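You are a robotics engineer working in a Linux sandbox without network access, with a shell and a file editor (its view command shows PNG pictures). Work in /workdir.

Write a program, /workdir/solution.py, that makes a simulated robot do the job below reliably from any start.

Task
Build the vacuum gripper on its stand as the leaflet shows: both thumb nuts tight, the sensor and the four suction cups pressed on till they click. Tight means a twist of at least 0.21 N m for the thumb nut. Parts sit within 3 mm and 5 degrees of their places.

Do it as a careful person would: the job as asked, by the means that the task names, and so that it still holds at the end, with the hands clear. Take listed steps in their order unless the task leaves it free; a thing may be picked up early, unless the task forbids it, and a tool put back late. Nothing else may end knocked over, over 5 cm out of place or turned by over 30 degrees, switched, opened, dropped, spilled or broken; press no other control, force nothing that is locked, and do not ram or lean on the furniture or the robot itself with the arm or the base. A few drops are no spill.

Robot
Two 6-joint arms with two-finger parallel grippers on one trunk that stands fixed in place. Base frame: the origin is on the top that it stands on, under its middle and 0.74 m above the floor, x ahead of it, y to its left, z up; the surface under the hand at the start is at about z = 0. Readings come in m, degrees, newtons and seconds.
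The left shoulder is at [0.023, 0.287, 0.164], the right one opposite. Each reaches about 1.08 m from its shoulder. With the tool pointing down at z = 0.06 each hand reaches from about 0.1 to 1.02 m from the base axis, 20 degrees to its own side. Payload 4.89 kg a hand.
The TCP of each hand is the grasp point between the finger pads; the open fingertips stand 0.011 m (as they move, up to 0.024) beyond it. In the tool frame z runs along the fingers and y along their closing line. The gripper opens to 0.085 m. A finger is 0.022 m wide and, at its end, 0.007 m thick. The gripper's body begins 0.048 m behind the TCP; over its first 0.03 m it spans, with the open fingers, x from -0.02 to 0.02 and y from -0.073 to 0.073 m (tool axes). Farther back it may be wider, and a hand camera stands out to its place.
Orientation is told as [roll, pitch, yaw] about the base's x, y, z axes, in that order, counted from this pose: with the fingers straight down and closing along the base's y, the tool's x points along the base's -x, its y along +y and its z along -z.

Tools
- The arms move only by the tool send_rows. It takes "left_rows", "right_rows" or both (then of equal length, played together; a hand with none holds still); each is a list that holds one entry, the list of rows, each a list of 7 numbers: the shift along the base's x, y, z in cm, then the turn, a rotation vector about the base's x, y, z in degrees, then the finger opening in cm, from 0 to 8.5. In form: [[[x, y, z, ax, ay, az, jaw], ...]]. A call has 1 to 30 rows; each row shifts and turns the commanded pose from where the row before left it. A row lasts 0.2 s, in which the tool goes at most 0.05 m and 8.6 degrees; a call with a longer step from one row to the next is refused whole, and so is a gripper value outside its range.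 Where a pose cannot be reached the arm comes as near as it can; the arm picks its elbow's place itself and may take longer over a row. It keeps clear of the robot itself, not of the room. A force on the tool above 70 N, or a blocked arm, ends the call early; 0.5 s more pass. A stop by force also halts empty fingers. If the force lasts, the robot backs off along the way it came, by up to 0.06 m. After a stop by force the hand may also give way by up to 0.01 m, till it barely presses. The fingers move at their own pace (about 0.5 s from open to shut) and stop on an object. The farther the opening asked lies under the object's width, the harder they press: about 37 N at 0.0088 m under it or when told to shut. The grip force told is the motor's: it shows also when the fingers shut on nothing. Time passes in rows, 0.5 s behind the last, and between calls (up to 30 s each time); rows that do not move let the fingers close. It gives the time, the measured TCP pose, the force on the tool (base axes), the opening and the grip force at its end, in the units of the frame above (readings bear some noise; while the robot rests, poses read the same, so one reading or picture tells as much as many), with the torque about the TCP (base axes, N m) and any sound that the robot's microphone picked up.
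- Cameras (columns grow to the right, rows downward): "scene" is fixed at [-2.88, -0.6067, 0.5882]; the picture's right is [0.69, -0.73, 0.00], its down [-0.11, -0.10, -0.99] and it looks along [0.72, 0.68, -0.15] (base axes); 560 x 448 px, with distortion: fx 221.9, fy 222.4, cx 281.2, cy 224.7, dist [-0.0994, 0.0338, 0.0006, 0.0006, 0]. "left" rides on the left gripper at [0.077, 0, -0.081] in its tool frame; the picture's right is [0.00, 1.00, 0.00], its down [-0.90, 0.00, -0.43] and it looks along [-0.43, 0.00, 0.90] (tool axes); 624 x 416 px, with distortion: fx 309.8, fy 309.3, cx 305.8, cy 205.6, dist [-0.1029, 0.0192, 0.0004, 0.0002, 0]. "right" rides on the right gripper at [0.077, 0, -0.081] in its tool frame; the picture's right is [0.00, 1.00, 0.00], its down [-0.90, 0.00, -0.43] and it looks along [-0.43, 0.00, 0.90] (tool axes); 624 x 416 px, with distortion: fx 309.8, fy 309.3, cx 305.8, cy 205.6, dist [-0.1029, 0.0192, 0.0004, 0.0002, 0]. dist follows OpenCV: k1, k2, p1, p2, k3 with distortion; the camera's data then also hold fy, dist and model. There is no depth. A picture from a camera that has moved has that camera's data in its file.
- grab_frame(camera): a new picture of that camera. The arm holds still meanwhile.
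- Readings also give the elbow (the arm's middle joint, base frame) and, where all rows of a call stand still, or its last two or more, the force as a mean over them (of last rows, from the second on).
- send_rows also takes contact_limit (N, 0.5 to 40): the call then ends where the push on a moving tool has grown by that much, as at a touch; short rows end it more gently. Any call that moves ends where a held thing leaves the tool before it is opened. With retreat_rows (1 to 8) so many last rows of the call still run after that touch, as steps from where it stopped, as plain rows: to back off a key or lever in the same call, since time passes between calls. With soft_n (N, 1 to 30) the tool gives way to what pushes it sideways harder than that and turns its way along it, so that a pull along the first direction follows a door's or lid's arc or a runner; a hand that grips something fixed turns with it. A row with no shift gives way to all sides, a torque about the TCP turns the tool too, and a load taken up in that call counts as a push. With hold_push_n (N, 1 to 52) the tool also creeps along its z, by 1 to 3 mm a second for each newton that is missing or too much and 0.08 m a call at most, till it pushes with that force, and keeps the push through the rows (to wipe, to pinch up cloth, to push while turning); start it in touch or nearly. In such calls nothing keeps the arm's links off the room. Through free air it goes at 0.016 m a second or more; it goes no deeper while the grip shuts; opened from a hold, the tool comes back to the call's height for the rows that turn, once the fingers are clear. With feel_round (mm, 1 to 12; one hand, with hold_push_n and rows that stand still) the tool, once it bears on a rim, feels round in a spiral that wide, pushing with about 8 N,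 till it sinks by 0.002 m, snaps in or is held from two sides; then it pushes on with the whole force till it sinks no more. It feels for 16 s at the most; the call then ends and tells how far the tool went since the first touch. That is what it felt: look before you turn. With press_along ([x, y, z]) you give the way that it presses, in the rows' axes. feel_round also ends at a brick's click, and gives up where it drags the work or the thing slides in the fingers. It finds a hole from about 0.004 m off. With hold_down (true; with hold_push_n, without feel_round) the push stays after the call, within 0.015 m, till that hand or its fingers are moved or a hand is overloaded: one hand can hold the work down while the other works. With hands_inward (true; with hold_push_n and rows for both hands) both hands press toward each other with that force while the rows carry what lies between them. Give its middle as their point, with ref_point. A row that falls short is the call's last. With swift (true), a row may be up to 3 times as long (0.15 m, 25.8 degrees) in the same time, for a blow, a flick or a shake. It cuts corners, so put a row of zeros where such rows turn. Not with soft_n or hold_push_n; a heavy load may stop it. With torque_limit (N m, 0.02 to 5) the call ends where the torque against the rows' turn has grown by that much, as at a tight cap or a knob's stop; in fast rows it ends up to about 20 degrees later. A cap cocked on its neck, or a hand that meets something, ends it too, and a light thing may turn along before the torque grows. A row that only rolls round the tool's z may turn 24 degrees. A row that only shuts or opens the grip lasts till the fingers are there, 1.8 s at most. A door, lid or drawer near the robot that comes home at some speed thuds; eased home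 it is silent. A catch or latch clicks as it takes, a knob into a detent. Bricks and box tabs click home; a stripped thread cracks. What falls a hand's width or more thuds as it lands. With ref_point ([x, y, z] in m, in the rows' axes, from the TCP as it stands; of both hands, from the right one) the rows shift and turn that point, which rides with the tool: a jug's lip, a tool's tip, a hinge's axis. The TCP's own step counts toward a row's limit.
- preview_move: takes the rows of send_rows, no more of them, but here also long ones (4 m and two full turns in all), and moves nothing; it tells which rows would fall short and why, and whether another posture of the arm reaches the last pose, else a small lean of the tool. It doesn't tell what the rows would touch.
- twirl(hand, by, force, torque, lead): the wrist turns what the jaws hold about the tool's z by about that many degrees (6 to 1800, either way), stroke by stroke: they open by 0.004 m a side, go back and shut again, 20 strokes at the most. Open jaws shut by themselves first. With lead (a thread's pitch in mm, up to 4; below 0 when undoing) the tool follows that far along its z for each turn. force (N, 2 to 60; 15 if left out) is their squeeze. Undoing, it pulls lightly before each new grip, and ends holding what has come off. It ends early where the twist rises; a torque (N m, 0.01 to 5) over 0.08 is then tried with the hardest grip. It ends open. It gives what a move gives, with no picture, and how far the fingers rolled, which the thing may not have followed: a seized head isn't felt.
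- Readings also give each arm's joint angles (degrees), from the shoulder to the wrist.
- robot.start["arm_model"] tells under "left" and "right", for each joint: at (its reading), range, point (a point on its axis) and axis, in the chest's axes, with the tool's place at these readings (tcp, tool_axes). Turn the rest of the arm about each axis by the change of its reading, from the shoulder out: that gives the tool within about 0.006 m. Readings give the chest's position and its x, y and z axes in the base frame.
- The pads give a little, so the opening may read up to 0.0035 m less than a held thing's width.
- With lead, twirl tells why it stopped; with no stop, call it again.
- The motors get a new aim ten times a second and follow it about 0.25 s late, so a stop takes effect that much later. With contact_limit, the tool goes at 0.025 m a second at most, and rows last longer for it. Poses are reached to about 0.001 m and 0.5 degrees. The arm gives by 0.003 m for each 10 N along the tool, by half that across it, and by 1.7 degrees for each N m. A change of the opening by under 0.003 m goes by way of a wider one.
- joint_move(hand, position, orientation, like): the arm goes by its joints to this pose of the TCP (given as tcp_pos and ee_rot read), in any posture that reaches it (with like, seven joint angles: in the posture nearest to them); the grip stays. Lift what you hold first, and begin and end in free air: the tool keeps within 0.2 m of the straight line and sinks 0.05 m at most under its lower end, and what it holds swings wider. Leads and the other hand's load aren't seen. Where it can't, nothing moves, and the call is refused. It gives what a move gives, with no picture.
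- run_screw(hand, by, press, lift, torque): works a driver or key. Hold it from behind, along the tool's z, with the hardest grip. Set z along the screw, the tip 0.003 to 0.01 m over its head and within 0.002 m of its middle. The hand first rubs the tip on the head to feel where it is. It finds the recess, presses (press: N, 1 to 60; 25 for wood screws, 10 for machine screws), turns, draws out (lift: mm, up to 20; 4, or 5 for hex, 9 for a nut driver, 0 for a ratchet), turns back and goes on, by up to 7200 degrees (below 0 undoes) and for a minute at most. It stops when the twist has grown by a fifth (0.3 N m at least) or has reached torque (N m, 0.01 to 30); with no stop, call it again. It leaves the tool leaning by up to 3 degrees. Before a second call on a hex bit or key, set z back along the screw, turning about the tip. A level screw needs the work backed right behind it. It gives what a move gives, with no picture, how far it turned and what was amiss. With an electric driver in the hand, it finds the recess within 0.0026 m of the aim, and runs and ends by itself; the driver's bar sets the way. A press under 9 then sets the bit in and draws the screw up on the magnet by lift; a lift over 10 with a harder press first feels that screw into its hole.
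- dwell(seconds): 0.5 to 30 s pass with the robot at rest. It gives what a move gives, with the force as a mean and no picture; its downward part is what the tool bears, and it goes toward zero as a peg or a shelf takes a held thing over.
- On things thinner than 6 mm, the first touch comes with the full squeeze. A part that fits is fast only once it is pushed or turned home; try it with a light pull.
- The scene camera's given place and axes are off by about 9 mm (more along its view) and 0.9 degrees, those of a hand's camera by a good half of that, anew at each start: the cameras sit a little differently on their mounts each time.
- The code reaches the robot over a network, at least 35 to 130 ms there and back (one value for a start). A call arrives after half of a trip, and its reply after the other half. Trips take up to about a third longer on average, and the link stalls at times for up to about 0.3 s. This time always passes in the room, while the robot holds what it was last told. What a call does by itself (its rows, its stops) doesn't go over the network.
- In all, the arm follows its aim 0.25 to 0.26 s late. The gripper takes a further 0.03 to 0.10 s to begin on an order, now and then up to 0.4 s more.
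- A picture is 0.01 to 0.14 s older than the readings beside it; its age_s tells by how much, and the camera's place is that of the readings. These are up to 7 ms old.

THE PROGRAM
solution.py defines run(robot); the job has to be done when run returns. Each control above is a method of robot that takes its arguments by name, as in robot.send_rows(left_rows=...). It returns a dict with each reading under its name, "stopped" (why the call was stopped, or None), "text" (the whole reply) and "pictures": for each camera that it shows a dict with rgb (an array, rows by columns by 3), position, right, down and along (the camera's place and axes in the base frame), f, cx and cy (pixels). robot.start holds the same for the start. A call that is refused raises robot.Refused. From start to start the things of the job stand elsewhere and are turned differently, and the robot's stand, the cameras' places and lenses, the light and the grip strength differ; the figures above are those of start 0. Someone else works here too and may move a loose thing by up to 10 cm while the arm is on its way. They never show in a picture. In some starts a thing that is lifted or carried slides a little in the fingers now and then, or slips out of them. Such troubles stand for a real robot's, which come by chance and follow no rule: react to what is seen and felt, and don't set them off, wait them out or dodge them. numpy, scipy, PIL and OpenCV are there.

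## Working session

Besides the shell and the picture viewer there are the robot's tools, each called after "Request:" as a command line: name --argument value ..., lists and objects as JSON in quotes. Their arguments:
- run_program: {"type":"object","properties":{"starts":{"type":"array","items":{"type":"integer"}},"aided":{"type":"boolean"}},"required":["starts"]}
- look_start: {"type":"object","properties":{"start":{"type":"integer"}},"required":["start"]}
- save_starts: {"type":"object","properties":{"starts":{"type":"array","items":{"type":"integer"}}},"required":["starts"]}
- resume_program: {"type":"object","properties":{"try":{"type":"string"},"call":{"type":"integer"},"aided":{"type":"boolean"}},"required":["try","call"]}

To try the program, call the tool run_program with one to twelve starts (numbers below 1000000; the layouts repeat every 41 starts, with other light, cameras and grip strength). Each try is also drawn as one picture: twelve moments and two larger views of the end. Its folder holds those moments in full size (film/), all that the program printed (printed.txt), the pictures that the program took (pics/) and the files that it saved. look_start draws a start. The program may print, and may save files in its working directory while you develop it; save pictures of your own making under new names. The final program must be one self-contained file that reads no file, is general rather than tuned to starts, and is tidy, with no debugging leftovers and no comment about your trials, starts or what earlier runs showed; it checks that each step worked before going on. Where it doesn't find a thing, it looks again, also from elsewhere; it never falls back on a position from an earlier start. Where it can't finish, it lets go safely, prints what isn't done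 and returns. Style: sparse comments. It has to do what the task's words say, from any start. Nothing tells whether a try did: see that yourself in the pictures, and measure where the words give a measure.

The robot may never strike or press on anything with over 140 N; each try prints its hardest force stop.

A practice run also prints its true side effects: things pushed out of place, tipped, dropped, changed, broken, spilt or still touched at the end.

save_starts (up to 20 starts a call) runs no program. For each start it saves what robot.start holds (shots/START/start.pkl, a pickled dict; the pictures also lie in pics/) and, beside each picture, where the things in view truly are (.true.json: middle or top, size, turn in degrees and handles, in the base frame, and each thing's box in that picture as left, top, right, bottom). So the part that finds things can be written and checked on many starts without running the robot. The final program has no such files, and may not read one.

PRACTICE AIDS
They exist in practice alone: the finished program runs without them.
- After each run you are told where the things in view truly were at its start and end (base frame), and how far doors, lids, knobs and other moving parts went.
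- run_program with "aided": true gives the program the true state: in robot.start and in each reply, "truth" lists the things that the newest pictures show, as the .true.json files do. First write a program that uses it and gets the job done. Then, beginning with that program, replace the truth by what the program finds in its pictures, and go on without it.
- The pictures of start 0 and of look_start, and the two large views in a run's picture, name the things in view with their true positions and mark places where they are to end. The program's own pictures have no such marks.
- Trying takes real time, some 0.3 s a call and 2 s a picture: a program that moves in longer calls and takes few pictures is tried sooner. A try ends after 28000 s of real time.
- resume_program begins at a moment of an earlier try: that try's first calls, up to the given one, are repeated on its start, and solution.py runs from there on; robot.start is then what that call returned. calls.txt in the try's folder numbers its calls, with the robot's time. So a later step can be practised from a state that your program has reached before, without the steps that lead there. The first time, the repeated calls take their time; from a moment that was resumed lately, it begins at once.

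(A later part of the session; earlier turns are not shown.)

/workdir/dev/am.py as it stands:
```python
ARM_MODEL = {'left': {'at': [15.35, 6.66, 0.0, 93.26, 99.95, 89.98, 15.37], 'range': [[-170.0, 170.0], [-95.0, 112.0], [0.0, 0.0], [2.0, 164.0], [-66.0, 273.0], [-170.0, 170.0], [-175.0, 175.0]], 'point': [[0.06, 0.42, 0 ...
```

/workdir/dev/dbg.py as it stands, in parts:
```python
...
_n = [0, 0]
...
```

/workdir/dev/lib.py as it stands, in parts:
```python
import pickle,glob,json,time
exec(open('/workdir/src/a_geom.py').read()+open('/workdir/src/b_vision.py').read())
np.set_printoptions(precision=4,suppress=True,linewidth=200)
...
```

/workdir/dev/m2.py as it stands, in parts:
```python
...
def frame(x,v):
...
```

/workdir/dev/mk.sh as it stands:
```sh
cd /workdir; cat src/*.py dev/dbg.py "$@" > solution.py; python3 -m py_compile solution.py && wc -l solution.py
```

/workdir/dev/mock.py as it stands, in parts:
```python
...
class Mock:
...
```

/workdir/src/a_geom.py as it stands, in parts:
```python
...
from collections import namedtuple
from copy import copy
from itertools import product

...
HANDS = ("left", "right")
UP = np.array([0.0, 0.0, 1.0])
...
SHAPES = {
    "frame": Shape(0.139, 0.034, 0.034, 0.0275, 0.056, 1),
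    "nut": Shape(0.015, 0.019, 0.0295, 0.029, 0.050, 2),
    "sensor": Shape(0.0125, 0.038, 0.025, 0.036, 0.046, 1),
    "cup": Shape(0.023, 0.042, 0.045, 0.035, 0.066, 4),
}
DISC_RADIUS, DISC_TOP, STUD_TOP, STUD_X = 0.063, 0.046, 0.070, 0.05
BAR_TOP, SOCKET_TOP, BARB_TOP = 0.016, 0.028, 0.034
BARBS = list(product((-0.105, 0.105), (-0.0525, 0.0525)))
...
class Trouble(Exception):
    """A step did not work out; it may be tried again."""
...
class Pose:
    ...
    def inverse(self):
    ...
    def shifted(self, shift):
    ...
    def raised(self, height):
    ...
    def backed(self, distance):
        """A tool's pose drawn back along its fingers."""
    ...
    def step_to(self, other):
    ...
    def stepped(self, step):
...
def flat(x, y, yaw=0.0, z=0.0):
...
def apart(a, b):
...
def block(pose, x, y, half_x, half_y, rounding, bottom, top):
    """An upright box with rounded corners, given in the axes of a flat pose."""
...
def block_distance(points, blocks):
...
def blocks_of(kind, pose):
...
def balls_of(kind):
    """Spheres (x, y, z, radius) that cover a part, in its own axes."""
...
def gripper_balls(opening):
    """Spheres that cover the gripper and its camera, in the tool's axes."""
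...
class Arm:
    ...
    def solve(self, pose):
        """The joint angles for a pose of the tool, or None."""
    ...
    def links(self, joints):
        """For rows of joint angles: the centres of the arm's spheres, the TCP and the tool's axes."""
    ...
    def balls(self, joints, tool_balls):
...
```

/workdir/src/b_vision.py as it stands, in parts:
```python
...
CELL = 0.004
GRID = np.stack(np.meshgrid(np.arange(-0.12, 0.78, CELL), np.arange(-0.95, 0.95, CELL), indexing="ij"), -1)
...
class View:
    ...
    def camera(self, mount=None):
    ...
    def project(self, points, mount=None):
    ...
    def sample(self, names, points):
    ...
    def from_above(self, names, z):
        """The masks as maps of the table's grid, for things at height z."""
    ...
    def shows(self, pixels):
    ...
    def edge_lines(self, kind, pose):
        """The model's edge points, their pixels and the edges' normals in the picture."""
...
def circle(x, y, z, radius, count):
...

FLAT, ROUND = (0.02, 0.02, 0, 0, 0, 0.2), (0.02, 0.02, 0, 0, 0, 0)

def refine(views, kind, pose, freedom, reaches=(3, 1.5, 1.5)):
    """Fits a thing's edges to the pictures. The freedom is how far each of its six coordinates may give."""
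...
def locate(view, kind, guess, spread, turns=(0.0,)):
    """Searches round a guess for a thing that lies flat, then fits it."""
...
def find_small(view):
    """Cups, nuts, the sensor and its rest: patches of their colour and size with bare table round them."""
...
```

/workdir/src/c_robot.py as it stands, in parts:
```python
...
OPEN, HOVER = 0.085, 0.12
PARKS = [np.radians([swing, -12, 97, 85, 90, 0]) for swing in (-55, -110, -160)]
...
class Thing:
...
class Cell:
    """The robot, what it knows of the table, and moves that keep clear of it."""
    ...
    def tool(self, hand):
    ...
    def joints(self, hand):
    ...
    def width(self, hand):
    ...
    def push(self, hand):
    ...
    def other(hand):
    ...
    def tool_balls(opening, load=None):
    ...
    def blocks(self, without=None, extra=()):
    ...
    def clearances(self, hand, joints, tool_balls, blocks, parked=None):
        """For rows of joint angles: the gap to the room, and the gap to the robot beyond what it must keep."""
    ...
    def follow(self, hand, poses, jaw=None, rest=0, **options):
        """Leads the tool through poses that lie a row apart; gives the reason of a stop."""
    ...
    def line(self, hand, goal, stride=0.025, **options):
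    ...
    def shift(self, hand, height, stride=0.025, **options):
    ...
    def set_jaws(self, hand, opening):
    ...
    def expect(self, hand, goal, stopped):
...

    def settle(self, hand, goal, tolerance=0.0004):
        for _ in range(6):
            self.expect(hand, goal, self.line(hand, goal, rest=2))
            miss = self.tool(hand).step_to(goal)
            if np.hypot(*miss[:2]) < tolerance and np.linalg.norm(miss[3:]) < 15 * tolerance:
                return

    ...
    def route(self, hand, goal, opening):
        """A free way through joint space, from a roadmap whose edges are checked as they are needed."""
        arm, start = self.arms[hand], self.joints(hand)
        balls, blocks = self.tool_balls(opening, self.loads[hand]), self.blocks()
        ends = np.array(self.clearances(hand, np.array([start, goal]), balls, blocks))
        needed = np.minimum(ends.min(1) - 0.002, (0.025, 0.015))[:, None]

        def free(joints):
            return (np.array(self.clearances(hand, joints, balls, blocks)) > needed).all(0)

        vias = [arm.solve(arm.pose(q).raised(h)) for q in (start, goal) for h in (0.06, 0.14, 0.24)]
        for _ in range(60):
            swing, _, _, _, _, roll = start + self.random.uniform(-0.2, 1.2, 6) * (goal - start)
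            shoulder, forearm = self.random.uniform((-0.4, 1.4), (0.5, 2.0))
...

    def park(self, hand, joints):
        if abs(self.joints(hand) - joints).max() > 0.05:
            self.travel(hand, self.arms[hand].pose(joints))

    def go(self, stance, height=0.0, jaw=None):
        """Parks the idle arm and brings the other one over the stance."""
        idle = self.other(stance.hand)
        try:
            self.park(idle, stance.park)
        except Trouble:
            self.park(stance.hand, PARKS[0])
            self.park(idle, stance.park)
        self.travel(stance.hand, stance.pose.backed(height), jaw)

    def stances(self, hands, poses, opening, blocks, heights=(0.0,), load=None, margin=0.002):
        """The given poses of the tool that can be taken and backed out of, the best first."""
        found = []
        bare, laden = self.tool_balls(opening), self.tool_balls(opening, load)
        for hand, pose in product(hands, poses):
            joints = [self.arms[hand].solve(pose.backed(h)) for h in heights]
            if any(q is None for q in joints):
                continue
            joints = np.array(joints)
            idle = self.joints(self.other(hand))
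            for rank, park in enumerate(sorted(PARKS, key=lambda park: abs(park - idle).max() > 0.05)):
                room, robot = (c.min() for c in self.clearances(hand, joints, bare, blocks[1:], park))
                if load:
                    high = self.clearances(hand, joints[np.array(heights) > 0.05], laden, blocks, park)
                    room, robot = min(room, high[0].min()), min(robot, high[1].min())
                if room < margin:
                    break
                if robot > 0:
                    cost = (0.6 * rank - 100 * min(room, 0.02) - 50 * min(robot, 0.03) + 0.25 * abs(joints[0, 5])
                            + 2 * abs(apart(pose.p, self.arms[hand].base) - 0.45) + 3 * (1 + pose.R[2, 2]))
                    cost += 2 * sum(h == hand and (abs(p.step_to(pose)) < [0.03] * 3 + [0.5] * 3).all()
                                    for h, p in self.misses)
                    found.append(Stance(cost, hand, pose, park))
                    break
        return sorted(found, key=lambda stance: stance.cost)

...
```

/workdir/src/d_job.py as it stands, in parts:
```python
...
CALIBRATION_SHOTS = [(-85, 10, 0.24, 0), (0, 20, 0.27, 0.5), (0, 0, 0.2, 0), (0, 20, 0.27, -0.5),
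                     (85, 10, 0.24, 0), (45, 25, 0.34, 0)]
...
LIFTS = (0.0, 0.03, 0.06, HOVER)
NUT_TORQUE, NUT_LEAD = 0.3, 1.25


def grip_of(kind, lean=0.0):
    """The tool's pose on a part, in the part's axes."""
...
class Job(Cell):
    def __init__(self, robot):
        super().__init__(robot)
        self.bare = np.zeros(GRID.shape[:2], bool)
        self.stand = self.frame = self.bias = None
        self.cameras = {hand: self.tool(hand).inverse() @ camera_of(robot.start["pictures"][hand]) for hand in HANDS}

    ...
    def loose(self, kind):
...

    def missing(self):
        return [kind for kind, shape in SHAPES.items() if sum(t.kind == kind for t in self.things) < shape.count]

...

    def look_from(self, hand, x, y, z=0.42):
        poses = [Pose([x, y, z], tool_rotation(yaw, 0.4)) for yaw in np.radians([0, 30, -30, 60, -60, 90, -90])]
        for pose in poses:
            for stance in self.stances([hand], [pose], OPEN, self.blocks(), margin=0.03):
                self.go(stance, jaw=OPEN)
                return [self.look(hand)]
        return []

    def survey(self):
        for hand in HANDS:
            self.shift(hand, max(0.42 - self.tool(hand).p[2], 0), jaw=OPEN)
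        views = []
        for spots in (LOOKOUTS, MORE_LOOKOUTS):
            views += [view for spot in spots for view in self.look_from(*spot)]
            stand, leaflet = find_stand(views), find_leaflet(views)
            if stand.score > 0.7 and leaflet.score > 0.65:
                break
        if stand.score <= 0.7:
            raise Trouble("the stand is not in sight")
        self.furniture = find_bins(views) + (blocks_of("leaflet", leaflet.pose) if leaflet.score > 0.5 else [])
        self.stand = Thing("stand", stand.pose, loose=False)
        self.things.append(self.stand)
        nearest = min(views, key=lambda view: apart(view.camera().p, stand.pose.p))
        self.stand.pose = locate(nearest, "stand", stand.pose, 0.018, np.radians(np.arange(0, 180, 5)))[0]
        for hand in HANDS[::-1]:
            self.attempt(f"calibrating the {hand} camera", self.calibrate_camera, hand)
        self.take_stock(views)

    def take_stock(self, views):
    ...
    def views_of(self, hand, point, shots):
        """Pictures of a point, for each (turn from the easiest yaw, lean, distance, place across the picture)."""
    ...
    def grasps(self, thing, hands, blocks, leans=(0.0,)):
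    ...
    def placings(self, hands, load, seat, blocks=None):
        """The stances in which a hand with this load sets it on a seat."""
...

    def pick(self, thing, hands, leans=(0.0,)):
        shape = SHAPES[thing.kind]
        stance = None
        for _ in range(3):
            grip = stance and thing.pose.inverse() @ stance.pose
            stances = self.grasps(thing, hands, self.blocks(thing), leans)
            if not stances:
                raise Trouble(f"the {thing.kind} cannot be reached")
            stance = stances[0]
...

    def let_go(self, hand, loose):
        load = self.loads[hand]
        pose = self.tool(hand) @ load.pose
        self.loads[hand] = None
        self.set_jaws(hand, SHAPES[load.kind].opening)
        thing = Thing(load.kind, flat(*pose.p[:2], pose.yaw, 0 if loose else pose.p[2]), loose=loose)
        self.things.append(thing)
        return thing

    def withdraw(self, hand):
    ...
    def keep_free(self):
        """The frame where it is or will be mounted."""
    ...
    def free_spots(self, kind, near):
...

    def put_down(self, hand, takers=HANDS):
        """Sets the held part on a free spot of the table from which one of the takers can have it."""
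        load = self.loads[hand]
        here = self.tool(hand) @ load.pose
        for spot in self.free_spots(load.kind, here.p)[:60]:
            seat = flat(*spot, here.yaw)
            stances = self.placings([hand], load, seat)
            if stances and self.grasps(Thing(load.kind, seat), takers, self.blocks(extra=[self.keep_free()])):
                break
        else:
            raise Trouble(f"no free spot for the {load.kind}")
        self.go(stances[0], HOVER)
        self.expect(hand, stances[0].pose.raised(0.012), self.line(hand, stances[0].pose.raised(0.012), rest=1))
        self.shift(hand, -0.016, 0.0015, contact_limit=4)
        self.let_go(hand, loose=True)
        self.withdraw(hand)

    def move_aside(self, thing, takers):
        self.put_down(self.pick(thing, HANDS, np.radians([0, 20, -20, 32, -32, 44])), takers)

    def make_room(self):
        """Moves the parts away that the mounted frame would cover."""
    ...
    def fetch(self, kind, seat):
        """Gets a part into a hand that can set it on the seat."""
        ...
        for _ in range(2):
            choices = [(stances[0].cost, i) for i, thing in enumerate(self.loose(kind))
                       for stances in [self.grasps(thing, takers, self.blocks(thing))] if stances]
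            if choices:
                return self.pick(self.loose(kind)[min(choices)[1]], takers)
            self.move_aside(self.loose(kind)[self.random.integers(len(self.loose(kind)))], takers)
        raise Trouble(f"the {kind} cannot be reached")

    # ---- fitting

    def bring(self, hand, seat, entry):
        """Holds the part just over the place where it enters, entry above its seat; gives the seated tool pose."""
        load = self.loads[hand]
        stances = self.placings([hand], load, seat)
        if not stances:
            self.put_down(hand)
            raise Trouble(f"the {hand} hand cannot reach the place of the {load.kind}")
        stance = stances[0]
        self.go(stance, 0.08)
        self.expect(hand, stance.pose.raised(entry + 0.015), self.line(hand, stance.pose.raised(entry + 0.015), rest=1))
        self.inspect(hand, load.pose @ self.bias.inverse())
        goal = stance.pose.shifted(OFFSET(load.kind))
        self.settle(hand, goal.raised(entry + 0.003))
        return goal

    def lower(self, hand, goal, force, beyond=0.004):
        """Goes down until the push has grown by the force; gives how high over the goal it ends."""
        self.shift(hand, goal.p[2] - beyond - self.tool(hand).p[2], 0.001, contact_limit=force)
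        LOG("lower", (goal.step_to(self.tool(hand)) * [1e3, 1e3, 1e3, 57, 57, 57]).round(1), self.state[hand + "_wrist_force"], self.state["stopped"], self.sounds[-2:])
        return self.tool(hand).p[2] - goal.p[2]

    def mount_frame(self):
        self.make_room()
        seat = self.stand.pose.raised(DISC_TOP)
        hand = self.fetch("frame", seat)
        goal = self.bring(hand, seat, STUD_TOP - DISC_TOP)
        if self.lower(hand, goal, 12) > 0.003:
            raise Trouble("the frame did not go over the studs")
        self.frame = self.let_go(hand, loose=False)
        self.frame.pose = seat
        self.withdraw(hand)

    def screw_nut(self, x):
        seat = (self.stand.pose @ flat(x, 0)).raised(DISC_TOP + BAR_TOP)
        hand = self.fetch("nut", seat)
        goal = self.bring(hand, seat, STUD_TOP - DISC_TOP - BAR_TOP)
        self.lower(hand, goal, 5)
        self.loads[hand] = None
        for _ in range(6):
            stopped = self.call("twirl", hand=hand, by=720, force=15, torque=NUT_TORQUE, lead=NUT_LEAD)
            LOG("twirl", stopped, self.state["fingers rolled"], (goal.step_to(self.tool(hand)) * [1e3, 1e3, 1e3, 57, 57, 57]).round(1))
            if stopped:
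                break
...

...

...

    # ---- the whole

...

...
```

View /workdir/pics/m.png

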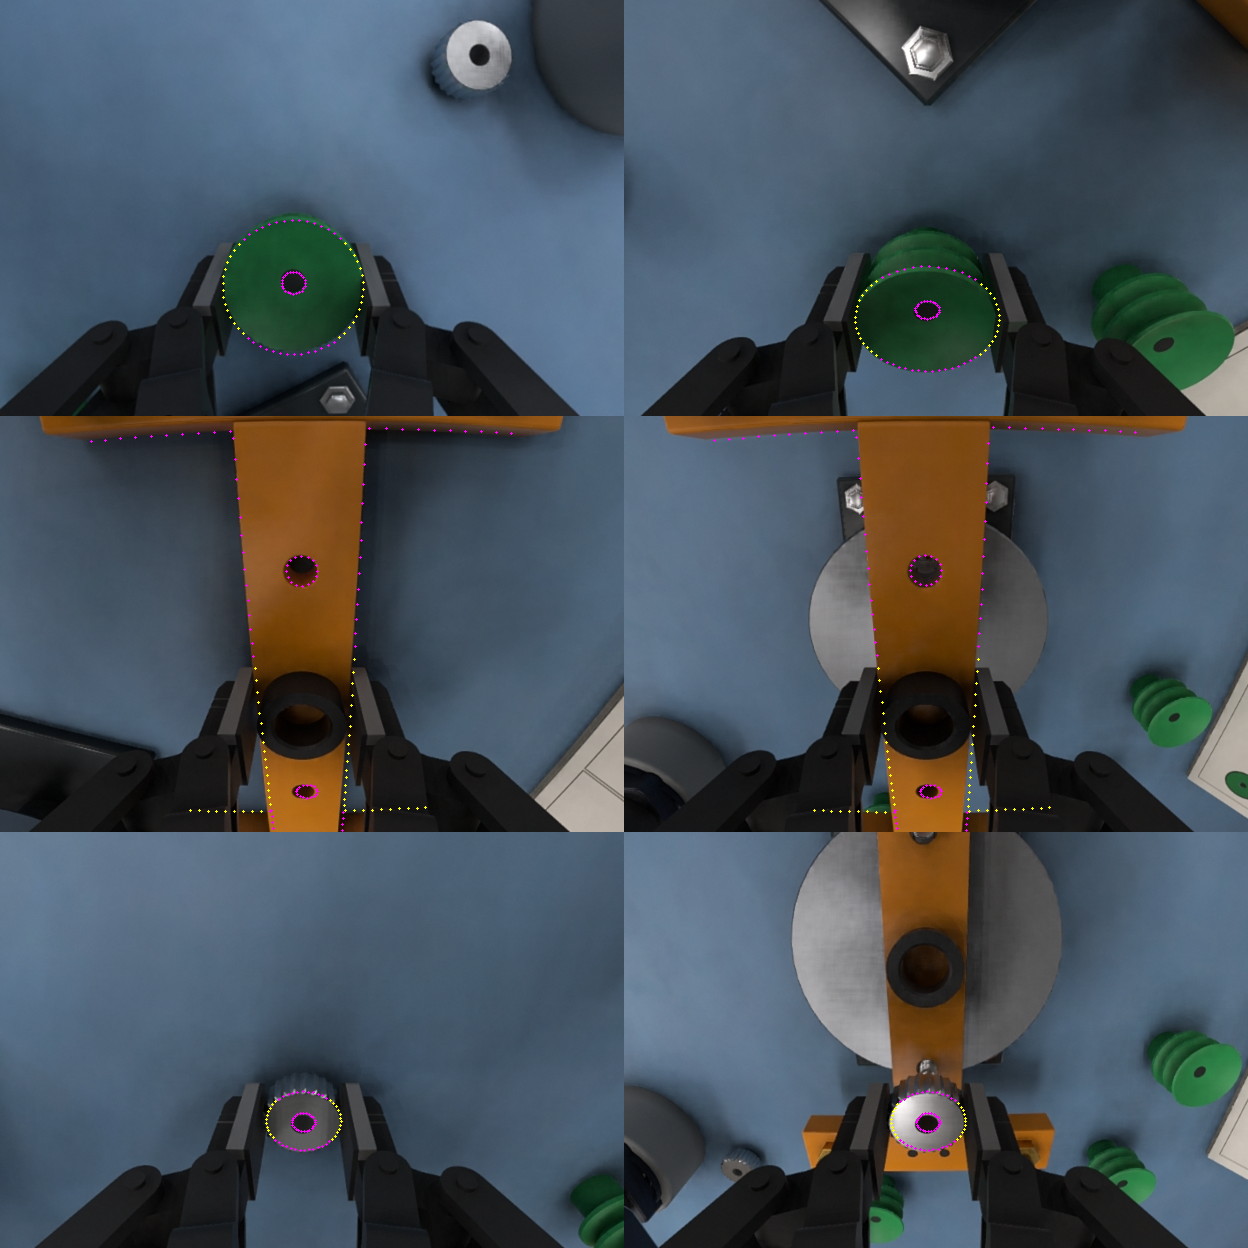

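```bash
cd /workdir && python3 - <<'E'
import re
p='src/d_job.py'; s=open(p).read()

# ---- note / rests
a=s.index('    def missing(self):'); b=s.index('    def look_from(')
s=s[:a]+'''    def sightings(self, view):
        """The small things in a picture, without look-alikes on the leaflet, the stand or the frame."""
        eye = view.camera().p
        cover = self.furniture + [b for t in self.things if t.kind == "frame" or not t.loose
                                  for b in blocks_of(t.kind, t.pose)]
        for seen in find_small(view):
            foot = seen.pose.p + 0.012 * UP
            if block_distance(foot + np.linspace(0, 0.6, 40)[:, None] * (eye - foot), cover).min() > 0.002:
                yield seen

    def note(self, view):
        """Brings the list of loose things up to date."""
        self.bare |= view.from_above(["table"], 0.0)[0] > 0.5
        height = view.camera().p[2]
        for thing in [t for t in self.things if t.loose and height < 0.35]:
            if view.sample(["table"], circle(*thing.pose.p[:2], 0.012, 0.008, 12)[0])[0].mean() > 0.9:
                self.things.remove(thing)
        for seen in self.sightings(view):
            known = [t for t in self.loose(seen.kind) if apart(t.pose.p, seen.pose.p) < 0.035]
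            if not known and seen.kind in SHAPES:
                self.things.append(Thing(seen.kind, seen.pose, seen.score - height))
            elif known and seen.score - height > known[0].score:
                known[0].pose, known[0].score = seen.pose, seen.score - height

'''+s[b:]
s=s.replace('''            self.attempt(f"calibrating the {hand} camera", self.calibrate_camera, hand)
        self.take_stock(views)
''','''            self.attempt(self.calibrate_camera, hand)
        for view in views:
            self.furniture += [b for s in self.sightings(view) if s.kind == "rest" for b in blocks_of("rest", s.pose)]
        self.take_stock(views)
''')
s=s.replace('''        self.things.append(self.stand)
''','''        self.things = [self.stand]
''')
s=s.replace("self.stand = self.frame = self.bias = None","self.stand = self.frame = self.reference = None")

a=s.index('    def pick(self'); b=s.index('    def let_go(')
s=s[:a]+'''    def hover(self, thing, hands, leans):
        """Brings a hand over a part; gives that hand and its grip in the part's axes."""
        shape = SHAPES[thing.kind]
        for _ in range(3):
            stances = self.grasps(thing, hands, self.blocks(thing), leans)
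            if not stances:
                raise Trouble(f"the {thing.kind} cannot be reached")
            stance = stances[0]
            grip = thing.pose.inverse() @ stance.pose
            self.misses.append((stance.hand, stance.pose))
            self.go(stance, HOVER, OPEN if thing.kind == "frame" else shape.opening)
            self.measure(stance.hand, thing, 0.014)
            stances = self.stances([stance.hand], [thing.pose @ grip], shape.opening, self.blocks(thing), LIFTS)
            if stances and stances[0].park is stance.park:
                return stance.hand, grip
        raise Trouble(f"no room for the fingers round the {thing.kind}")

    def pick(self, thing, hands, leans=(0.0,)):
        shape = SHAPES[thing.kind]
        hand, grip = self.hover(thing, hands, leans)
        self.reach(hand, (thing.pose @ grip).backed(0.055), jaw=shape.opening, rest=2)
        if self.measure(hand, thing, 0.005) > 0.004:
            raise Trouble(f"the {thing.kind} has moved")
        goal = thing.pose @ grip
        self.reach(hand, goal.backed(0.04))
        self.reach(hand, goal, 0.005, rest=1, contact_limit=6)
        self.set_jaws(hand, 0)
        if abs(self.width(hand) - shape.width) > 0.004:
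            self.set_jaws(hand, shape.opening)
            raise Trouble(f"the fingers did not close on the {thing.kind}")
        held = self.tool(hand).inverse() @ thing.pose
        held.p[1] = 0
        self.things.remove(thing)
        self.loads[hand] = Thing(thing.kind, held)
        self.misses.clear()
        LOG("picked", thing.kind, hand, self.width(hand), held.p)
        self.reference = self.inspect(hand, held)[1:]
        self.reach(hand, goal.backed(HOVER), 0.02)
        return hand

    def inspect(self, hand, guess):
        """The held part in a picture: the view and the part's pose, both in the tool's axes, and the fit's support."""
        view = self.look(hand, at_load=True)
        view.given = self.tool(hand).inverse() @ view.given
        return (view, *refine([view], self.loads[hand].kind, guess, IN_HAND, (8, 4, 2, 1.5)))

    def check_grip(self, hand):
        """Updates the held part's pose if it slid since the last look; tells whether it still sits well."""
        load = self.loads[hand]
        before, known = self.reference
        view, pose, support = self.inspect(hand, before)
        points = view.edge_lines(load.kind, before)[0]
        pixels = view.project(before(points))
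        moved = np.linalg.norm(view.project(pose(points)) - pixels, axis=1)[view.shows(pixels)].mean()
        LOG("grip", load.kind, round(moved, 2), (before.step_to(pose) * [1e3, 1e3, 1e3, 57, 57, 57]).round(1), round(known, 2), round(support, 2))
        if support < 0.6 * known:
            return False
        if moved > 1.5:
            load.pose, self.reference = pose @ before.inverse() @ load.pose, (pose, support)
        slide = grip_of(load.kind).inverse().step_to(load.pose)
        return abs(slide[0]) < 0.0025 and abs(slide[2]) < 0.004 and np.linalg.norm(slide[3:]) < 0.06

'''+s[b:]

a=s.index('    def put_down('); b=s.index('    def move_aside(')
s=s[:a]+'''    def put_down(self, hand, takers=HANDS):
        """Sets the held part on a free spot of the table from which one of the takers can have it."""
        load = self.loads[hand]
        here = self.tool(hand) @ load.pose
        for spot, yaw in product(self.free_spots(load.kind, here.p)[:80], (0, np.pi / 2)):
            seat = flat(*spot, self.stand.pose.yaw + yaw)
            stances = self.placings([hand], load, seat)
            if stances and self.grasps(Thing(load.kind, seat), takers, self.blocks(extra=[self.keep_free()])):
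                self.go(stances[0], HOVER)
                self.note(self.look(hand))
                if apart(spot, self.free_spots(load.kind, spot)[0]) < CELL:
                    break
        else:
            raise Trouble(f"no free spot for the {load.kind}")
        self.reach(hand, stances[0].pose.raised(0.04))
        self.shift(hand, -0.046, 0.002, contact_limit=4)
        self.let_go(hand, loose=True)
        self.withdraw(hand)

'''+s[b:]

a=s.index('    # ---- fitting')
s=s[:a]+'''    # ---- fitting

    def bring(self, kind, seat, entry):
        """Holds a part just over the place where it enters; gives the hand and its pose with the part seated."""
        hand = self.fetch(kind, seat)
        for _ in range(3):
            load = self.loads[hand]
            held = load.pose
            stances = self.placings([hand], load, seat)
            if not stances:
                break
            goal = stances[0].pose
            self.go(stances[0], 0.08)
            self.reach(hand, goal.raised(entry + 0.015), rest=1)
            if not self.check_grip(hand):
                break
            if load.pose is held:
                goal = goal.shifted(OFFSET(load.kind))
                self.settle(hand, goal.raised(entry + 0.003))
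                return hand, goal
        self.shift(hand, max(0.17 - self.tool(hand).p[2], 0))
        self.put_down(hand)
        raise Trouble(f"the {kind} had to be gripped anew")

    def over(self, hand, goal):
        LOG("  over", (goal.step_to(self.tool(hand)) * [1e3, 1e3, 1e3, 57, 57, 57]).round(1), self.state[hand + "_wrist_force"], self.state["stopped"], self.sounds[-1:])
        return self.tool(hand).p[2] - goal.p[2]

    def lower(self, hand, goal, force):
        """Goes down until the push has grown by the force; gives how high over the goal it ends."""
        self.shift(hand, goal.p[2] - 0.004 - self.tool(hand).p[2], 0.001, contact_limit=force)
        return self.over(hand, goal)

    def feel(self, hand, goal, force):
        """Feels round for the hole and pushes the part into it."""
        self.follow(hand, [], rest=3, hold_push_n=force, feel_round=4)
        return self.over(hand, goal)

    def holds(self, hand):
        """Whether the held part resists a light pull."""
        self.follow(hand, [], rest=2)
        start = self.push(hand)
        stopped = self.shift(hand, 0.006, 0.0004, contact_limit=max(start, 0) + 2.5)
        LOG("  pull", start, self.push(hand), stopped)
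        return bool(stopped)

    def mount_frame(self):
        self.make_room()
        seat = self.stand.pose.raised(DISC_TOP)
        hand, goal = self.bring("frame", seat, STUD_TOP - DISC_TOP)
        for twist in (0, 0.025, -0.025):
            if twist:
                self.shift(hand, goal.p[2] + 0.028 - self.tool(hand).p[2], 0.004)
                self.settle(hand, goal.stepped(np.array([0, 0, 0.027, 0, 0, twist])))
            if self.lower(hand, goal, 8) < 0.002 or self.feel(hand, goal, 15) < 0.002:
                break
        else:
            raise Trouble("the frame did not go over the studs")
        self.frame = self.let_go(hand, loose=False)
        self.frame.pose = seat
        self.withdraw(hand)

    def screw_nut(self, x):
        seat = (self.stand.pose @ flat(x, 0)).raised(DISC_TOP + BAR_TOP)
        hand, goal = self.bring("nut", seat, STUD_TOP - DISC_TOP - BAR_TOP)
        self.lower(hand, goal, 4)
        if not 0.004 < self.feel(hand, goal, 10) < 0.011:
            raise Trouble("the nut did not meet the stud")
        self.loads[hand] = None
        self.jaws[hand] = SHAPES["nut"].opening
        for _ in range(3):
            stopped = self.call("twirl", hand=hand, by=1440, force=15, torque=NUT_TORQUE, lead=NUT_LEAD)
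            LOG("twirl", stopped, self.state["fingers rolled"])
            if stopped or self.over(hand, goal) < -0.003:
                break
        if "torque" not in (stopped or "") or self.over(hand, goal) > 0.0025:
            raise Trouble(f"the nut did not come tight on the frame ({stopped})")
        self.things.append(Thing("nut", seat, loose=False))
        self.withdraw(hand)

    def measure_frame(self):
        hand = min(HANDS, key=lambda h: apart(self.tool(h).p, self.frame.pose.p))
        views = self.views_of(hand, self.frame.pose.p + BAR_TOP * UP, [(-50, 15, 0.26, 0), (50, 15, 0.26, 0)])
        if not views:
            raise Trouble("no free view of the frame")
        pose, support = refine(views, "frame", self.frame.pose, FLAT, (4, 2, 1.5))
        LOG("frame", self.frame.pose.step_to(pose), support)
        if support < 0.45:
            raise Trouble("the frame does not lie on the stand as it should")
        self.frame.pose, self.frame.score = pose, support

    def press_on(self, kind, x, y, z, entry):
        if not self.frame.score:
            self.measure_frame()
        seat = self.frame.pose @ flat(x, y, z=z)
        hand, goal = self.bring(kind, seat, entry - z)
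        self.sounds.clear()
        self.lower(hand, goal, 4)
        if self.feel(hand, goal, PRESS) > 0.002:
            raise Trouble(f"the {kind} did not go home")
        if "snap" not in " ".join(self.sounds):
            if not self.holds(hand):
                raise Trouble(f"the {kind} did not click")
            self.lower(hand, goal, 10)
        self.let_go(hand, loose=False).pose = seat
        self.withdraw(hand)

    # ---- the whole

    def recover(self):
        """Lifts the hands from whatever they were at."""
        for hand in HANDS:
            with suppress(Trouble):
                self.follow(hand, [], rest=2)
            with suppress(Trouble):
                if not self.loads[hand]:
                    self.set_jaws(hand, min(max(self.width(hand) + 0.012, self.jaws[hand]), OPEN))
                if self.tool(hand).p[2] < 0.16 and self.shift(hand, 0.17 - self.tool(hand).p[2], 0.005, contact_limit=25):
                    self.let_go(hand, loose=False)
                    self.withdraw(hand)

    def attempt(self, step, *arguments):
        for tries_left in range(TRIES)[::-1]:
            try:
                return step(*arguments)
            except Trouble as trouble:
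                LOG("TROUBLE", trouble)
                self.recover()
                if not tries_left:
                    raise
                print(f"Trying again: {trouble}.")

    def steps(self):
        return ([("finding the stand and the parts", self.survey), ("the frame", self.mount_frame)]
                + [(f"thumb nut {i}", self.screw_nut, x) for i, x in enumerate((-STUD_X, STUD_X), 1)]
                + [("the sensor", self.press_on, "sensor", 0, 0, BAR_TOP, SOCKET_TOP)]
                + [(f"suction cup {i}", self.press_on, "cup", *at, CUP_SEAT, BARB_TOP) for i, at in enumerate(BARBS, 1)])

    def stand_back(self):
        for hand in HANDS:
            with suppress(Trouble):
                if self.loads[hand]:
                    self.attempt(self.put_down, hand)
            with suppress(Trouble):
                self.attempt(self.park, hand, PARKS[0])


def run(robot):
    job = Job(robot)
    steps = job.steps()
    steps = RESUME(job, steps)
    try:
        while steps:
            CHECKPOINT(job, steps)
            job.attempt(*steps[0][1:])
            steps.pop(0)
        print("The vacuum gripper is built.")
    except Trouble as trouble:
        print(f"Stopped: {trouble}. Not done: {', '.join(step[0] for step in steps)}.")
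    job.stand_back()
'''
s=s.replace("NUT_TORQUE, NUT_LEAD = 0.3, 1.25","NUT_TORQUE, NUT_LEAD = 0.3, 1.25\nPRESS, TRIES = 18, 6")
open(p,'w').write(s)

p='src/a_geom.py'; s=open(p).read()
s=s.replace("from copy import copy\n","from contextlib import suppress\n")
s=s.replace("BAR_TOP, SOCKET_TOP, BARB_TOP = 0.016, 0.028, 0.034","BAR_TOP, SOCKET_TOP, CUP_SEAT, BARB_TOP = 0.016, 0.028, 0.022, 0.034")
open(p,'w').write(s)
p='src/b_vision.py'; s=open(p).read()
s=s.replace("FLAT, ROUND = (0.02, 0.02, 0, 0, 0, 0.2), (0.02, 0.02, 0, 0, 0, 0)","FLAT, ROUND, IN_HAND = (0.02, 0.02, 0, 0, 0, 0.2), (0.02, 0.02, 0, 0, 0, 0), (0.01, 0.001, 0.01, 0, 0.1, 0)")
open(p,'w').write(s)
p='src/c_robot.py'; s=open(p).read()
s=s.replace('''    def settle(self, hand, goal, tolerance=0.0004):
        for _ in range(6):
            self.expect(hand, goal, self.line(hand, goal, rest=2))
''','''    def reach(self, hand, goal, stride=0.025, **options):
        self.expect(hand, goal, self.line(hand, goal, stride, **options))

    def settle(self, hand, goal, tolerance=0.0004):
        for _ in range(6):
            self.reach(hand, goal, rest=2)
''')
open(p,'w').write(s)

s=open('dev/dbg.py').read()
s+='''
import io, base64
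class _P(pickle.Pickler):
    def persistent_id(self, o):
        return o.__name__ if o in (Pose, Thing) else None if True else None
    def persistent_id(self, o):
        return o.__name__ if (o is Pose or o is Thing) else None
class _U(pickle.Unpickler):
    def persistent_load(self, name): return globals()[name]
def _dump(job, left):
    d = {k: v for k, v in job.__dict__.items() if k not in ('robot', 'state', 'arms', 'random')}
    d['bare'] = np.packbits(job.bare)
    def enc(o):
        if isinstance(o, Pose): return ('Pose', o.p, o.R)
        if isinstance(o, Thing): return ('Thing', id(o), {k: enc(v) for k, v in o.__dict__.items()})
        if isinstance(o, dict): return {k: enc(v) for k, v in o.items()}
        if isinstance(o, list): return [enc(v) for v in o]
        if isinstance(o, tuple): return ('tuple', [enc(v) for v in o])
        return o
    pickle.dump((enc(d), left), open(f'cp{_n[0]:03d}.pkl', 'wb'))
_left = [0]
def CHECKPOINT(job, steps):
    _left[0] = len(steps)
    LOG('STEP', steps[0][0], job.state['time_s'], [(t.kind[0], *(100 * t.pose.p[:2]).round().astype(int).tolist()) for t in job.things if t.loose])
    _dump(job, len(steps))
_recover = Job.recover
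def recover(self):
    _dump(self, _left[0]); _recover(self)
Job.recover = recover
def RESUME(job, steps): return steps
'''
s=re.sub(r"class _P\(pickle.Pickler\):.*?def _dump","def _dump",s,flags=re.S)
open('dev/dbg.py','w').write(s)
open('dev/res.py','w').write('''import sys,base64,zlib
# res.py cpfile -> dev/_res.py
b=base64.b64encode(zlib.compress(open(sys.argv[1],'rb').read())).decode()
open('/workdir/dev/_res.py','w').write(open('/workdir/dev/am.py').read()+f"""
import zlib
_CP='{b}'
def restore(job):
    d,left=pickle.loads(zlib.decompress(base64.b64decode(_CP))); seen={{}}
    def dec(o):
        if isinstance(o,tuple):
            if o[0]=='Pose': return Pose(o[1],o[2])
            if o[0]=='tuple': return tuple(dec(v) for v in o[1])
            if o[1] not in seen:
                t=Thing(None,None); t.__dict__.update(dec(o[2])); seen[o[1]]=t
            return seen[o[1]]
        if isinstance(o,dict): return {{k:dec(v) for k,v in o.items()}}
        if isinstance(o,list): return [dec(v) for v in o]
        return o
    d=dec(d); d['bare']=np.unpackbits(d['bare'])[:job.bare.size].reshape(job.bare.shape).astype(bool)
    job.__dict__.update(d); return left
def RESUME(job,steps): return steps[-restore(job):]
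_init=Job.__init__
def init(self,robot):
    robot.start['arm_model']=ARM_MODEL
    self.robot=robot; pics=robot.start.get('pictures')
    robot.start['pictures']={{h:dict(position=[0,0,0],right=[1,0,0],down=[0,1,0],along=[0,0,1]) for h in HANDS}}
    _init(self,robot)
Job.__init__=init
""")
''')
E
sh dev/mk.sh
cat > dev/plan.py <<'E'
exec(open('/workdir/dev/mock.py').read())
import sys
def LOG(*a): pass
def OFFSET(k): return np.zeros(3)
def truth(s):
    T={}
    for f in glob.glob(f'/workdir/shots/{s}/pics/*.true.json'):
        for t in json.load(open(f))['things']: T[(t['name'],tuple(t['centre']))]=t
    for f in glob.glob(f'/workdir/runs/010_start{s}/shot*.pkl')+glob.glob(f'/workdir/runs/02[01]_start{s}/v0[0-4]*.pkl'):
        for t in pickle.load(open(f,'rb'))['truth'] or []: T[(t['name'],tuple(t['centre']))]=t
    return list(T.values())
class MJ(Job):
    def setup(s,T):
        s.furniture=[]; s.bare[:]=(GRID[...,0]>0)&(GRID[...,0]<0.7)&(abs(GRID[...,1])<0.7); s.picks=0; s.tr=[]
        for t in T:
            n,c,y=t['name'],t['centre'],np.radians(t['yaw'])
            if n=='sensor rest':
                s.stand=Thing('stand',flat(c[0]-0.105,c[1]+0.26,np.pi/2),loose=False); s.things.append(s.stand); s.furniture+=blocks_of('rest',flat(*c[:2]))
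            elif n=='leaflet': s.furniture+=blocks_of('leaflet',flat(*c[:2],y+np.pi/2)@flat(-0.097,0))
            elif n=='parts bin': s.furniture.append(block(flat(*c[:2],y),0,0,0.056,0.085,0.015,0,0.085))
            else: s.things.append(Thing(n.split()[-1],flat(*c[:2],y)))
        for h in HANDS: s.shift(h,max(0.42-s.tool(h).p[2],0),jaw=OPEN)
    def look(s,h,**k): return None
    def note(s,v): pass
    def measure(s,hand,thing,spread): s.robot.hold[hand]=SHAPES[thing.kind].width; return 0
    def inspect(s,h,g): s.picks+=1; return None,g,1
    def check_grip(s,h): return True
    def lower(s,h,goal,f): s.line(h,goal); return 0
    def feel(s,h,goal,f): s.sounds.append('snap'); return 0.005 if f==10 else 0
    def measure_frame(s): s.frame.score=1
    def call(s,c,**k):
        if c=='twirl': s.state['fingers rolled']=0; s.set_jaws(k['hand'],0.044); return 'torque'
        return Job.call(s,c,**k)
    def recover(s): s.tr.append(str(sys.exc_info()[1])); Job.recover(s)
def trial(name,T):
    t0=time.time(); j=MJ(Mock()); j.setup(T); res='ok'
    try:
        for h in HANDS[::-1]:
            n=len(j.views_of(h,j.stand.pose.p+DISC_TOP*UP,CALIBRATION_SHOTS))
            if n<6: j.tr.append(f'{h} {n} views')
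        for st in j.steps()[1:]: j.attempt(*st[1:])
        j.stand_back()
    except Trouble as e: res=f'FAIL {st[0]} '+str([(t.kind,t.pose.p[:2].round(3).tolist()) for t in j.things if t.loose])
    print(name,res,'picks',j.picks,'rows',j.robot.rows,'cpu',round(time.time()-t0),sorted(set(j.tr)),flush=True); return j
if __name__=='__main__':
    for s in sys.argv[1:]: trial(s,truth(s))
E
(python3 dev/plan.py 1 2 3 4 5 6 > /tmp/p1.txt 2>&1 &) ; python3 dev/plan.py 7 8 9 10 11 12 13 > /tmp/p2.txt 2>&1; cat /tmp/p1.txt /tmp/p2.txt
```

```text
1320 solution.py
1 ok picks 11 rows 1178 cpu 14 []
2 ok picks 10 rows 1249 cpu 10 []
3 ok picks 11 rows 1195 cpu 15 []
4 ok picks 11 rows 1401 cpu 13 []
5 ok picks 9 rows 1094 cpu 8 []
6 ok picks 10 rows 1154 cpu 13 []
7 ok picks 9 rows 1084 cpu 11 []
8 ok picks 10 rows 1229 cpu 11 []
9 ok picks 8 rows 1113 cpu 8 []
Trying again: no free way for the right arm.
Trying again: no free way for the right arm.
Trying again: no free way for the right arm.
Trying again: no free way for the right arm.
Trying again: no free way for the right arm.
10 FAIL suction cup 3 [('cup', [0.246, -0.698]), ('cup', [0.358, -0.378])] picks 8 rows 977 cpu 27 ['no free way for the right arm']
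11 ok picks 9 rows 1104 cpu 11 []
12 ok picks 10 rows 1352 cpu 15 []
13 ok picks 8 rows 988 cpu 9 ['right 5 views']
```

```bash
cd /workdir && cat > /tmp/d.py <<'E'
exec(open('/workdir/dev/plan.py').read().replace("__main__","x"))
_r=Cell.route
def route(s,hand,goal,opening):
    try: return _r(s,hand,goal,opening)
    except Trouble:
        b=s.tool_balls(opening,s.loads[hand])
        print(hand,np.degrees(s.joints(hand)).round(),np.degrees(goal).round(),s.tool(hand).p,s.arms[hand].pose(goal).p,s.clearances(hand,np.array([s.joints(hand),goal]),b,s.blocks()),np.degrees(s.joints(s.other(hand))).round(),bool(s.loads[hand])); raise
Cell.route=route
TRIES=2
trial('10',truth(10))
E
python3 /tmp/d.py
```

```text
right [ -6. -49. 136.  87.  90. 144.] [-80. -21. 135. 115.  90.   1.] [ 0.243 -0.305  0.223] [ 0.246 -0.698  0.155] (array([0.094, 0.03 ]), array([0.042, 0.119])) [-55. -12.  97.  85.  90.   0.] False
Trying again: no free way for the right arm.
right [ -6. -49. 136.  87.  90. 144.] [-80. -21. 135. 115.  90. -29.] [ 0.243 -0.305  0.223] [ 0.246 -0.698  0.155] (array([0.094, 0.03 ]), array([0.041, 0.129])) [-55. -12.  97.  85.  90.   0.] False
10 FAIL suction cup 3 [('cup', [0.246, -0.698]), ('cup', [0.358, -0.378])] picks 8 rows 953 cpu 14 ['no free way for the right arm']
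```

```bash
cd /workdir && cat > /tmp/d.py <<'E'
exec(open('/workdir/dev/plan.py').read().replace("__main__","x"))
_r=Cell.route
def route(s,hand,goal,opening):
    try: return _r(s,hand,goal,opening)
    except Trouble:
        b=s.tool_balls(opening,s.loads[hand])
        c,r=s.arms[hand].balls(goal,b)
        for bl in s.blocks():
            d=(block_distance(c[0,3:],[bl])-r[3:])
            if d.min()<0.08: print(np.round(bl,3),d.min(),d.argmin()+3,c[0,d.argmin()+3])
        q=np.linspace(s.joints(hand),goal,12); print(np.array(s.clearances(hand,q,b,s.blocks()))); print(s.arms[hand].links(q)[1].T)
        raise
Cell.route=route
TRIES=1
trial('10',truth(10))
E
python3 /tmp/d.py
```

```text
[ 0.295 -0.305  1.571  0.015  0.07   0.     0.046  0.062] 0.06633552837225837 4 [ 0.203 -0.394  0.164]
[ 0.243 -0.305  1.571  0.     0.     0.008  0.046  0.08 ] 0.06113101733951576 4 [ 0.203 -0.394  0.164]
[ 0.243 -0.305  1.571  0.     0.     0.023  0.068  0.11 ] 0.03042388876312911 4 [ 0.203 -0.394  0.164]
[[0.094 0.078 0.063 0.048 0.035 0.024 0.016 0.011 0.01  0.013 0.02  0.03 ]
 [0.042 0.048 0.056 0.066 0.069 0.059 0.068 0.092 0.119 0.115 0.114 0.119]]
[[ 0.243  0.268  0.29   0.307  0.32   0.327  0.328  0.324  0.313  0.296  0.274  0.246]
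 [-0.305 -0.33  -0.359 -0.393 -0.429 -0.467 -0.507 -0.548 -0.588 -0.627 -0.664 -0.698]
 [ 0.223  0.22   0.216  0.211  0.206  0.201  0.194  0.188  0.18   0.172  0.164  0.155]]
10 FAIL suction cup 3 [('cup', [0.246, -0.698]), ('cup', [0.358, -0.378])] picks 8 rows 947 cpu 11 ['no free way for the right arm']
```

```bash
cd /workdir && python3 - <<'E'
p='src/c_robot.py'; s=open(p).read()
s=s.replace("(0.025, 0.015))[:, None]","(0.02, 0.015))[:, None]")
s=s.replace('''        for hand, pose in product(hands, poses):
            joints = [self.arms[hand].solve(pose.backed(h)) for h in heights]
''','''        parks = {hand: self.parks(self.other(hand)) for hand in hands}
        for hand, pose in product(hands, poses):
            joints = [self.arms[hand].solve(pose.backed(h)) for h in heights]
''')
s=s.replace('''            idle = self.joints(self.other(hand))
            for rank, park in enumerate(sorted(PARKS, key=lambda park: abs(park - idle).max() > 0.05)):
''','''            for rank, park in enumerate(parks[hand]):
''')
s=s.replace('''    def park(self, hand, joints):''','''    def parks(self, hand):
        """The free resting places of an arm, its present one first."""
        room = self.clearances(hand, np.array(PARKS), gripper_balls(OPEN), self.blocks())[0]
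        return sorted((park for park, space in zip(PARKS, room) if space > 0.02),
                      key=lambda park: abs(park - self.joints(hand)).max() > 0.05)

    def park(self, hand, joints):''')
s=s.replace("self.park(stance.hand, PARKS[0])\n","self.park(stance.hand, self.parks(stance.hand)[0])\n")
open(p,'w').write(s)
p='src/d_job.py'; s=open(p).read()
s=s.replace('''    def press_on(self, kind, x, y, z, entry):
        if not self.frame.score:
            self.measure_frame()
        seat = self.frame.pose @ flat(x, y, z=z)
        hand, goal = self.bring(kind, seat, entry - z)
''','''    def press_on(self, kind, seat, entry):
        hand, goal = self.bring(kind, seat, entry)
''')
s=s.replace('''    # ---- the whole
''','''    def press_sensor(self):
        if not self.frame.score:
            self.measure_frame()
        self.press_on("sensor", self.frame.pose.raised(BAR_TOP), SOCKET_TOP - BAR_TOP)

    def press_cup(self, number):
        """The barb nearest to an arm's base comes last, since its cup may stand in the shoulder's way."""
        seats = sorted((self.frame.pose @ flat(x, y, z=CUP_SEAT) for x, y in BARBS),
                       key=lambda seat: -min(apart(seat.p, arm.base) for arm in self.arms.values()))
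        self.press_on("cup", seats[number], BARB_TOP - CUP_SEAT)

    def check_result(self):
        hand = min(HANDS, key=lambda h: apart(self.tool(h).p, self.frame.pose.p))
        views = self.views_of(hand, self.frame.pose.p + BARB_TOP * UP, [(0, 15, 0.3, 0)])
        for thing in [t for t in self.things if not t.loose and t.kind in SHAPES]:
            for view in views:
                pose, support = locate(view, thing.kind, thing.pose, 0.005)
                LOG("final", thing.kind, (1e3 * (pose.p - thing.pose.p)).round(1), round(support, 2))

    # ---- the whole
''')
s=s.replace('''                + [("the sensor", self.press_on, "sensor", 0, 0, BAR_TOP, SOCKET_TOP)]
                + [(f"suction cup {i}", self.press_on, "cup", *at, CUP_SEAT, BARB_TOP) for i, at in enumerate(BARBS, 1)])
''','''                + [("the sensor", self.press_sensor)]
                + [(f"suction cup {i + 1}", self.press_cup, i) for i in range(len(BARBS))]
                + [("the last look", self.check_result)])
''')
s=s.replace('''            with suppress(Trouble):
                self.attempt(self.park, hand, PARKS[0])
''','''        self.recover()
''')
open(p,'w').write(s)
s=open('dev/plan.py').read()
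s=s.replace("    def measure_frame(s)","    def check_result(s):\n        hand = min(HANDS, key=lambda h: apart(s.tool(h).p, s.frame.pose.p)); assert s.views_of(hand, s.frame.pose.p + BARB_TOP * UP, [(0, 15, 0.3, 0)])\n    def measure_frame(s)")
s=s.replace("    for s in sys.argv[1:]: trial(s,truth(s))","""    for s in sys.argv[1:]: trial(s,truth(s) if int(s)<100 else rand(int(s)))""")
s=s.replace("if __name__","""def rand(seed):
    r=np.random.default_rng(seed)
    while True:
        T=truth(r.integers(1,13)); rest=[t for t in T if t['name']=='sensor rest'][0]['centre']; old=np.array([rest[0]-0.105,rest[1]+0.26])
        new=np.array([r.choice([0.145,0.195,0.245,0.295]),r.choice(np.arange(-0.2,0.21,0.05))])
        if min(apart(new+[-0.07,s*0.12],[0.06,s*0.42]) for s in(-1,1))<0.17: continue
        j=MJ(Mock()); out=[]
        for t in T:
            t=dict(t); c=np.array(t['centre'][:2])+new-old
            if t['name'] in('suction cup','thumb nut','carton sensor','gripper frame'): c+=r.normal(0,0.025,2); t['yaw']=r.uniform(0,360)
            t['centre']=c.tolist(); out.append(t)
        j.setup(out); ok=True
        for t in j.things:
            if t.loose:
                b=balls_of(t.kind); P=t.pose(b[:,:3])
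                if (block_distance(P,j.blocks(t)[1:])-b[:,3]).min()<0.025 or min(apart(p,q)-rr for p in P for q,rr in(([0,0],0.1),([0.06,0.42],0.15),([0.06,-0.42],0.15)))<0 or P[:,0].min()<0.02 or abs(P[:,1]).max()>0.72: ok=False
        if ok: print('  stand',new,end=' '); return out
if __name__""")
open('dev/plan.py','w').write(s)
E
sh dev/mk.sh; python3 dev/plan.py 10 13; (python3 dev/plan.py $(seq 100 150) > /tmp/p1.txt 2>&1 &)
```

```text
1342 solution.py
10 ok picks 10 rows 1122 cpu 10 ['None']
13 ok picks 8 rows 991 cpu 9 ['None', 'right 5 views']
```

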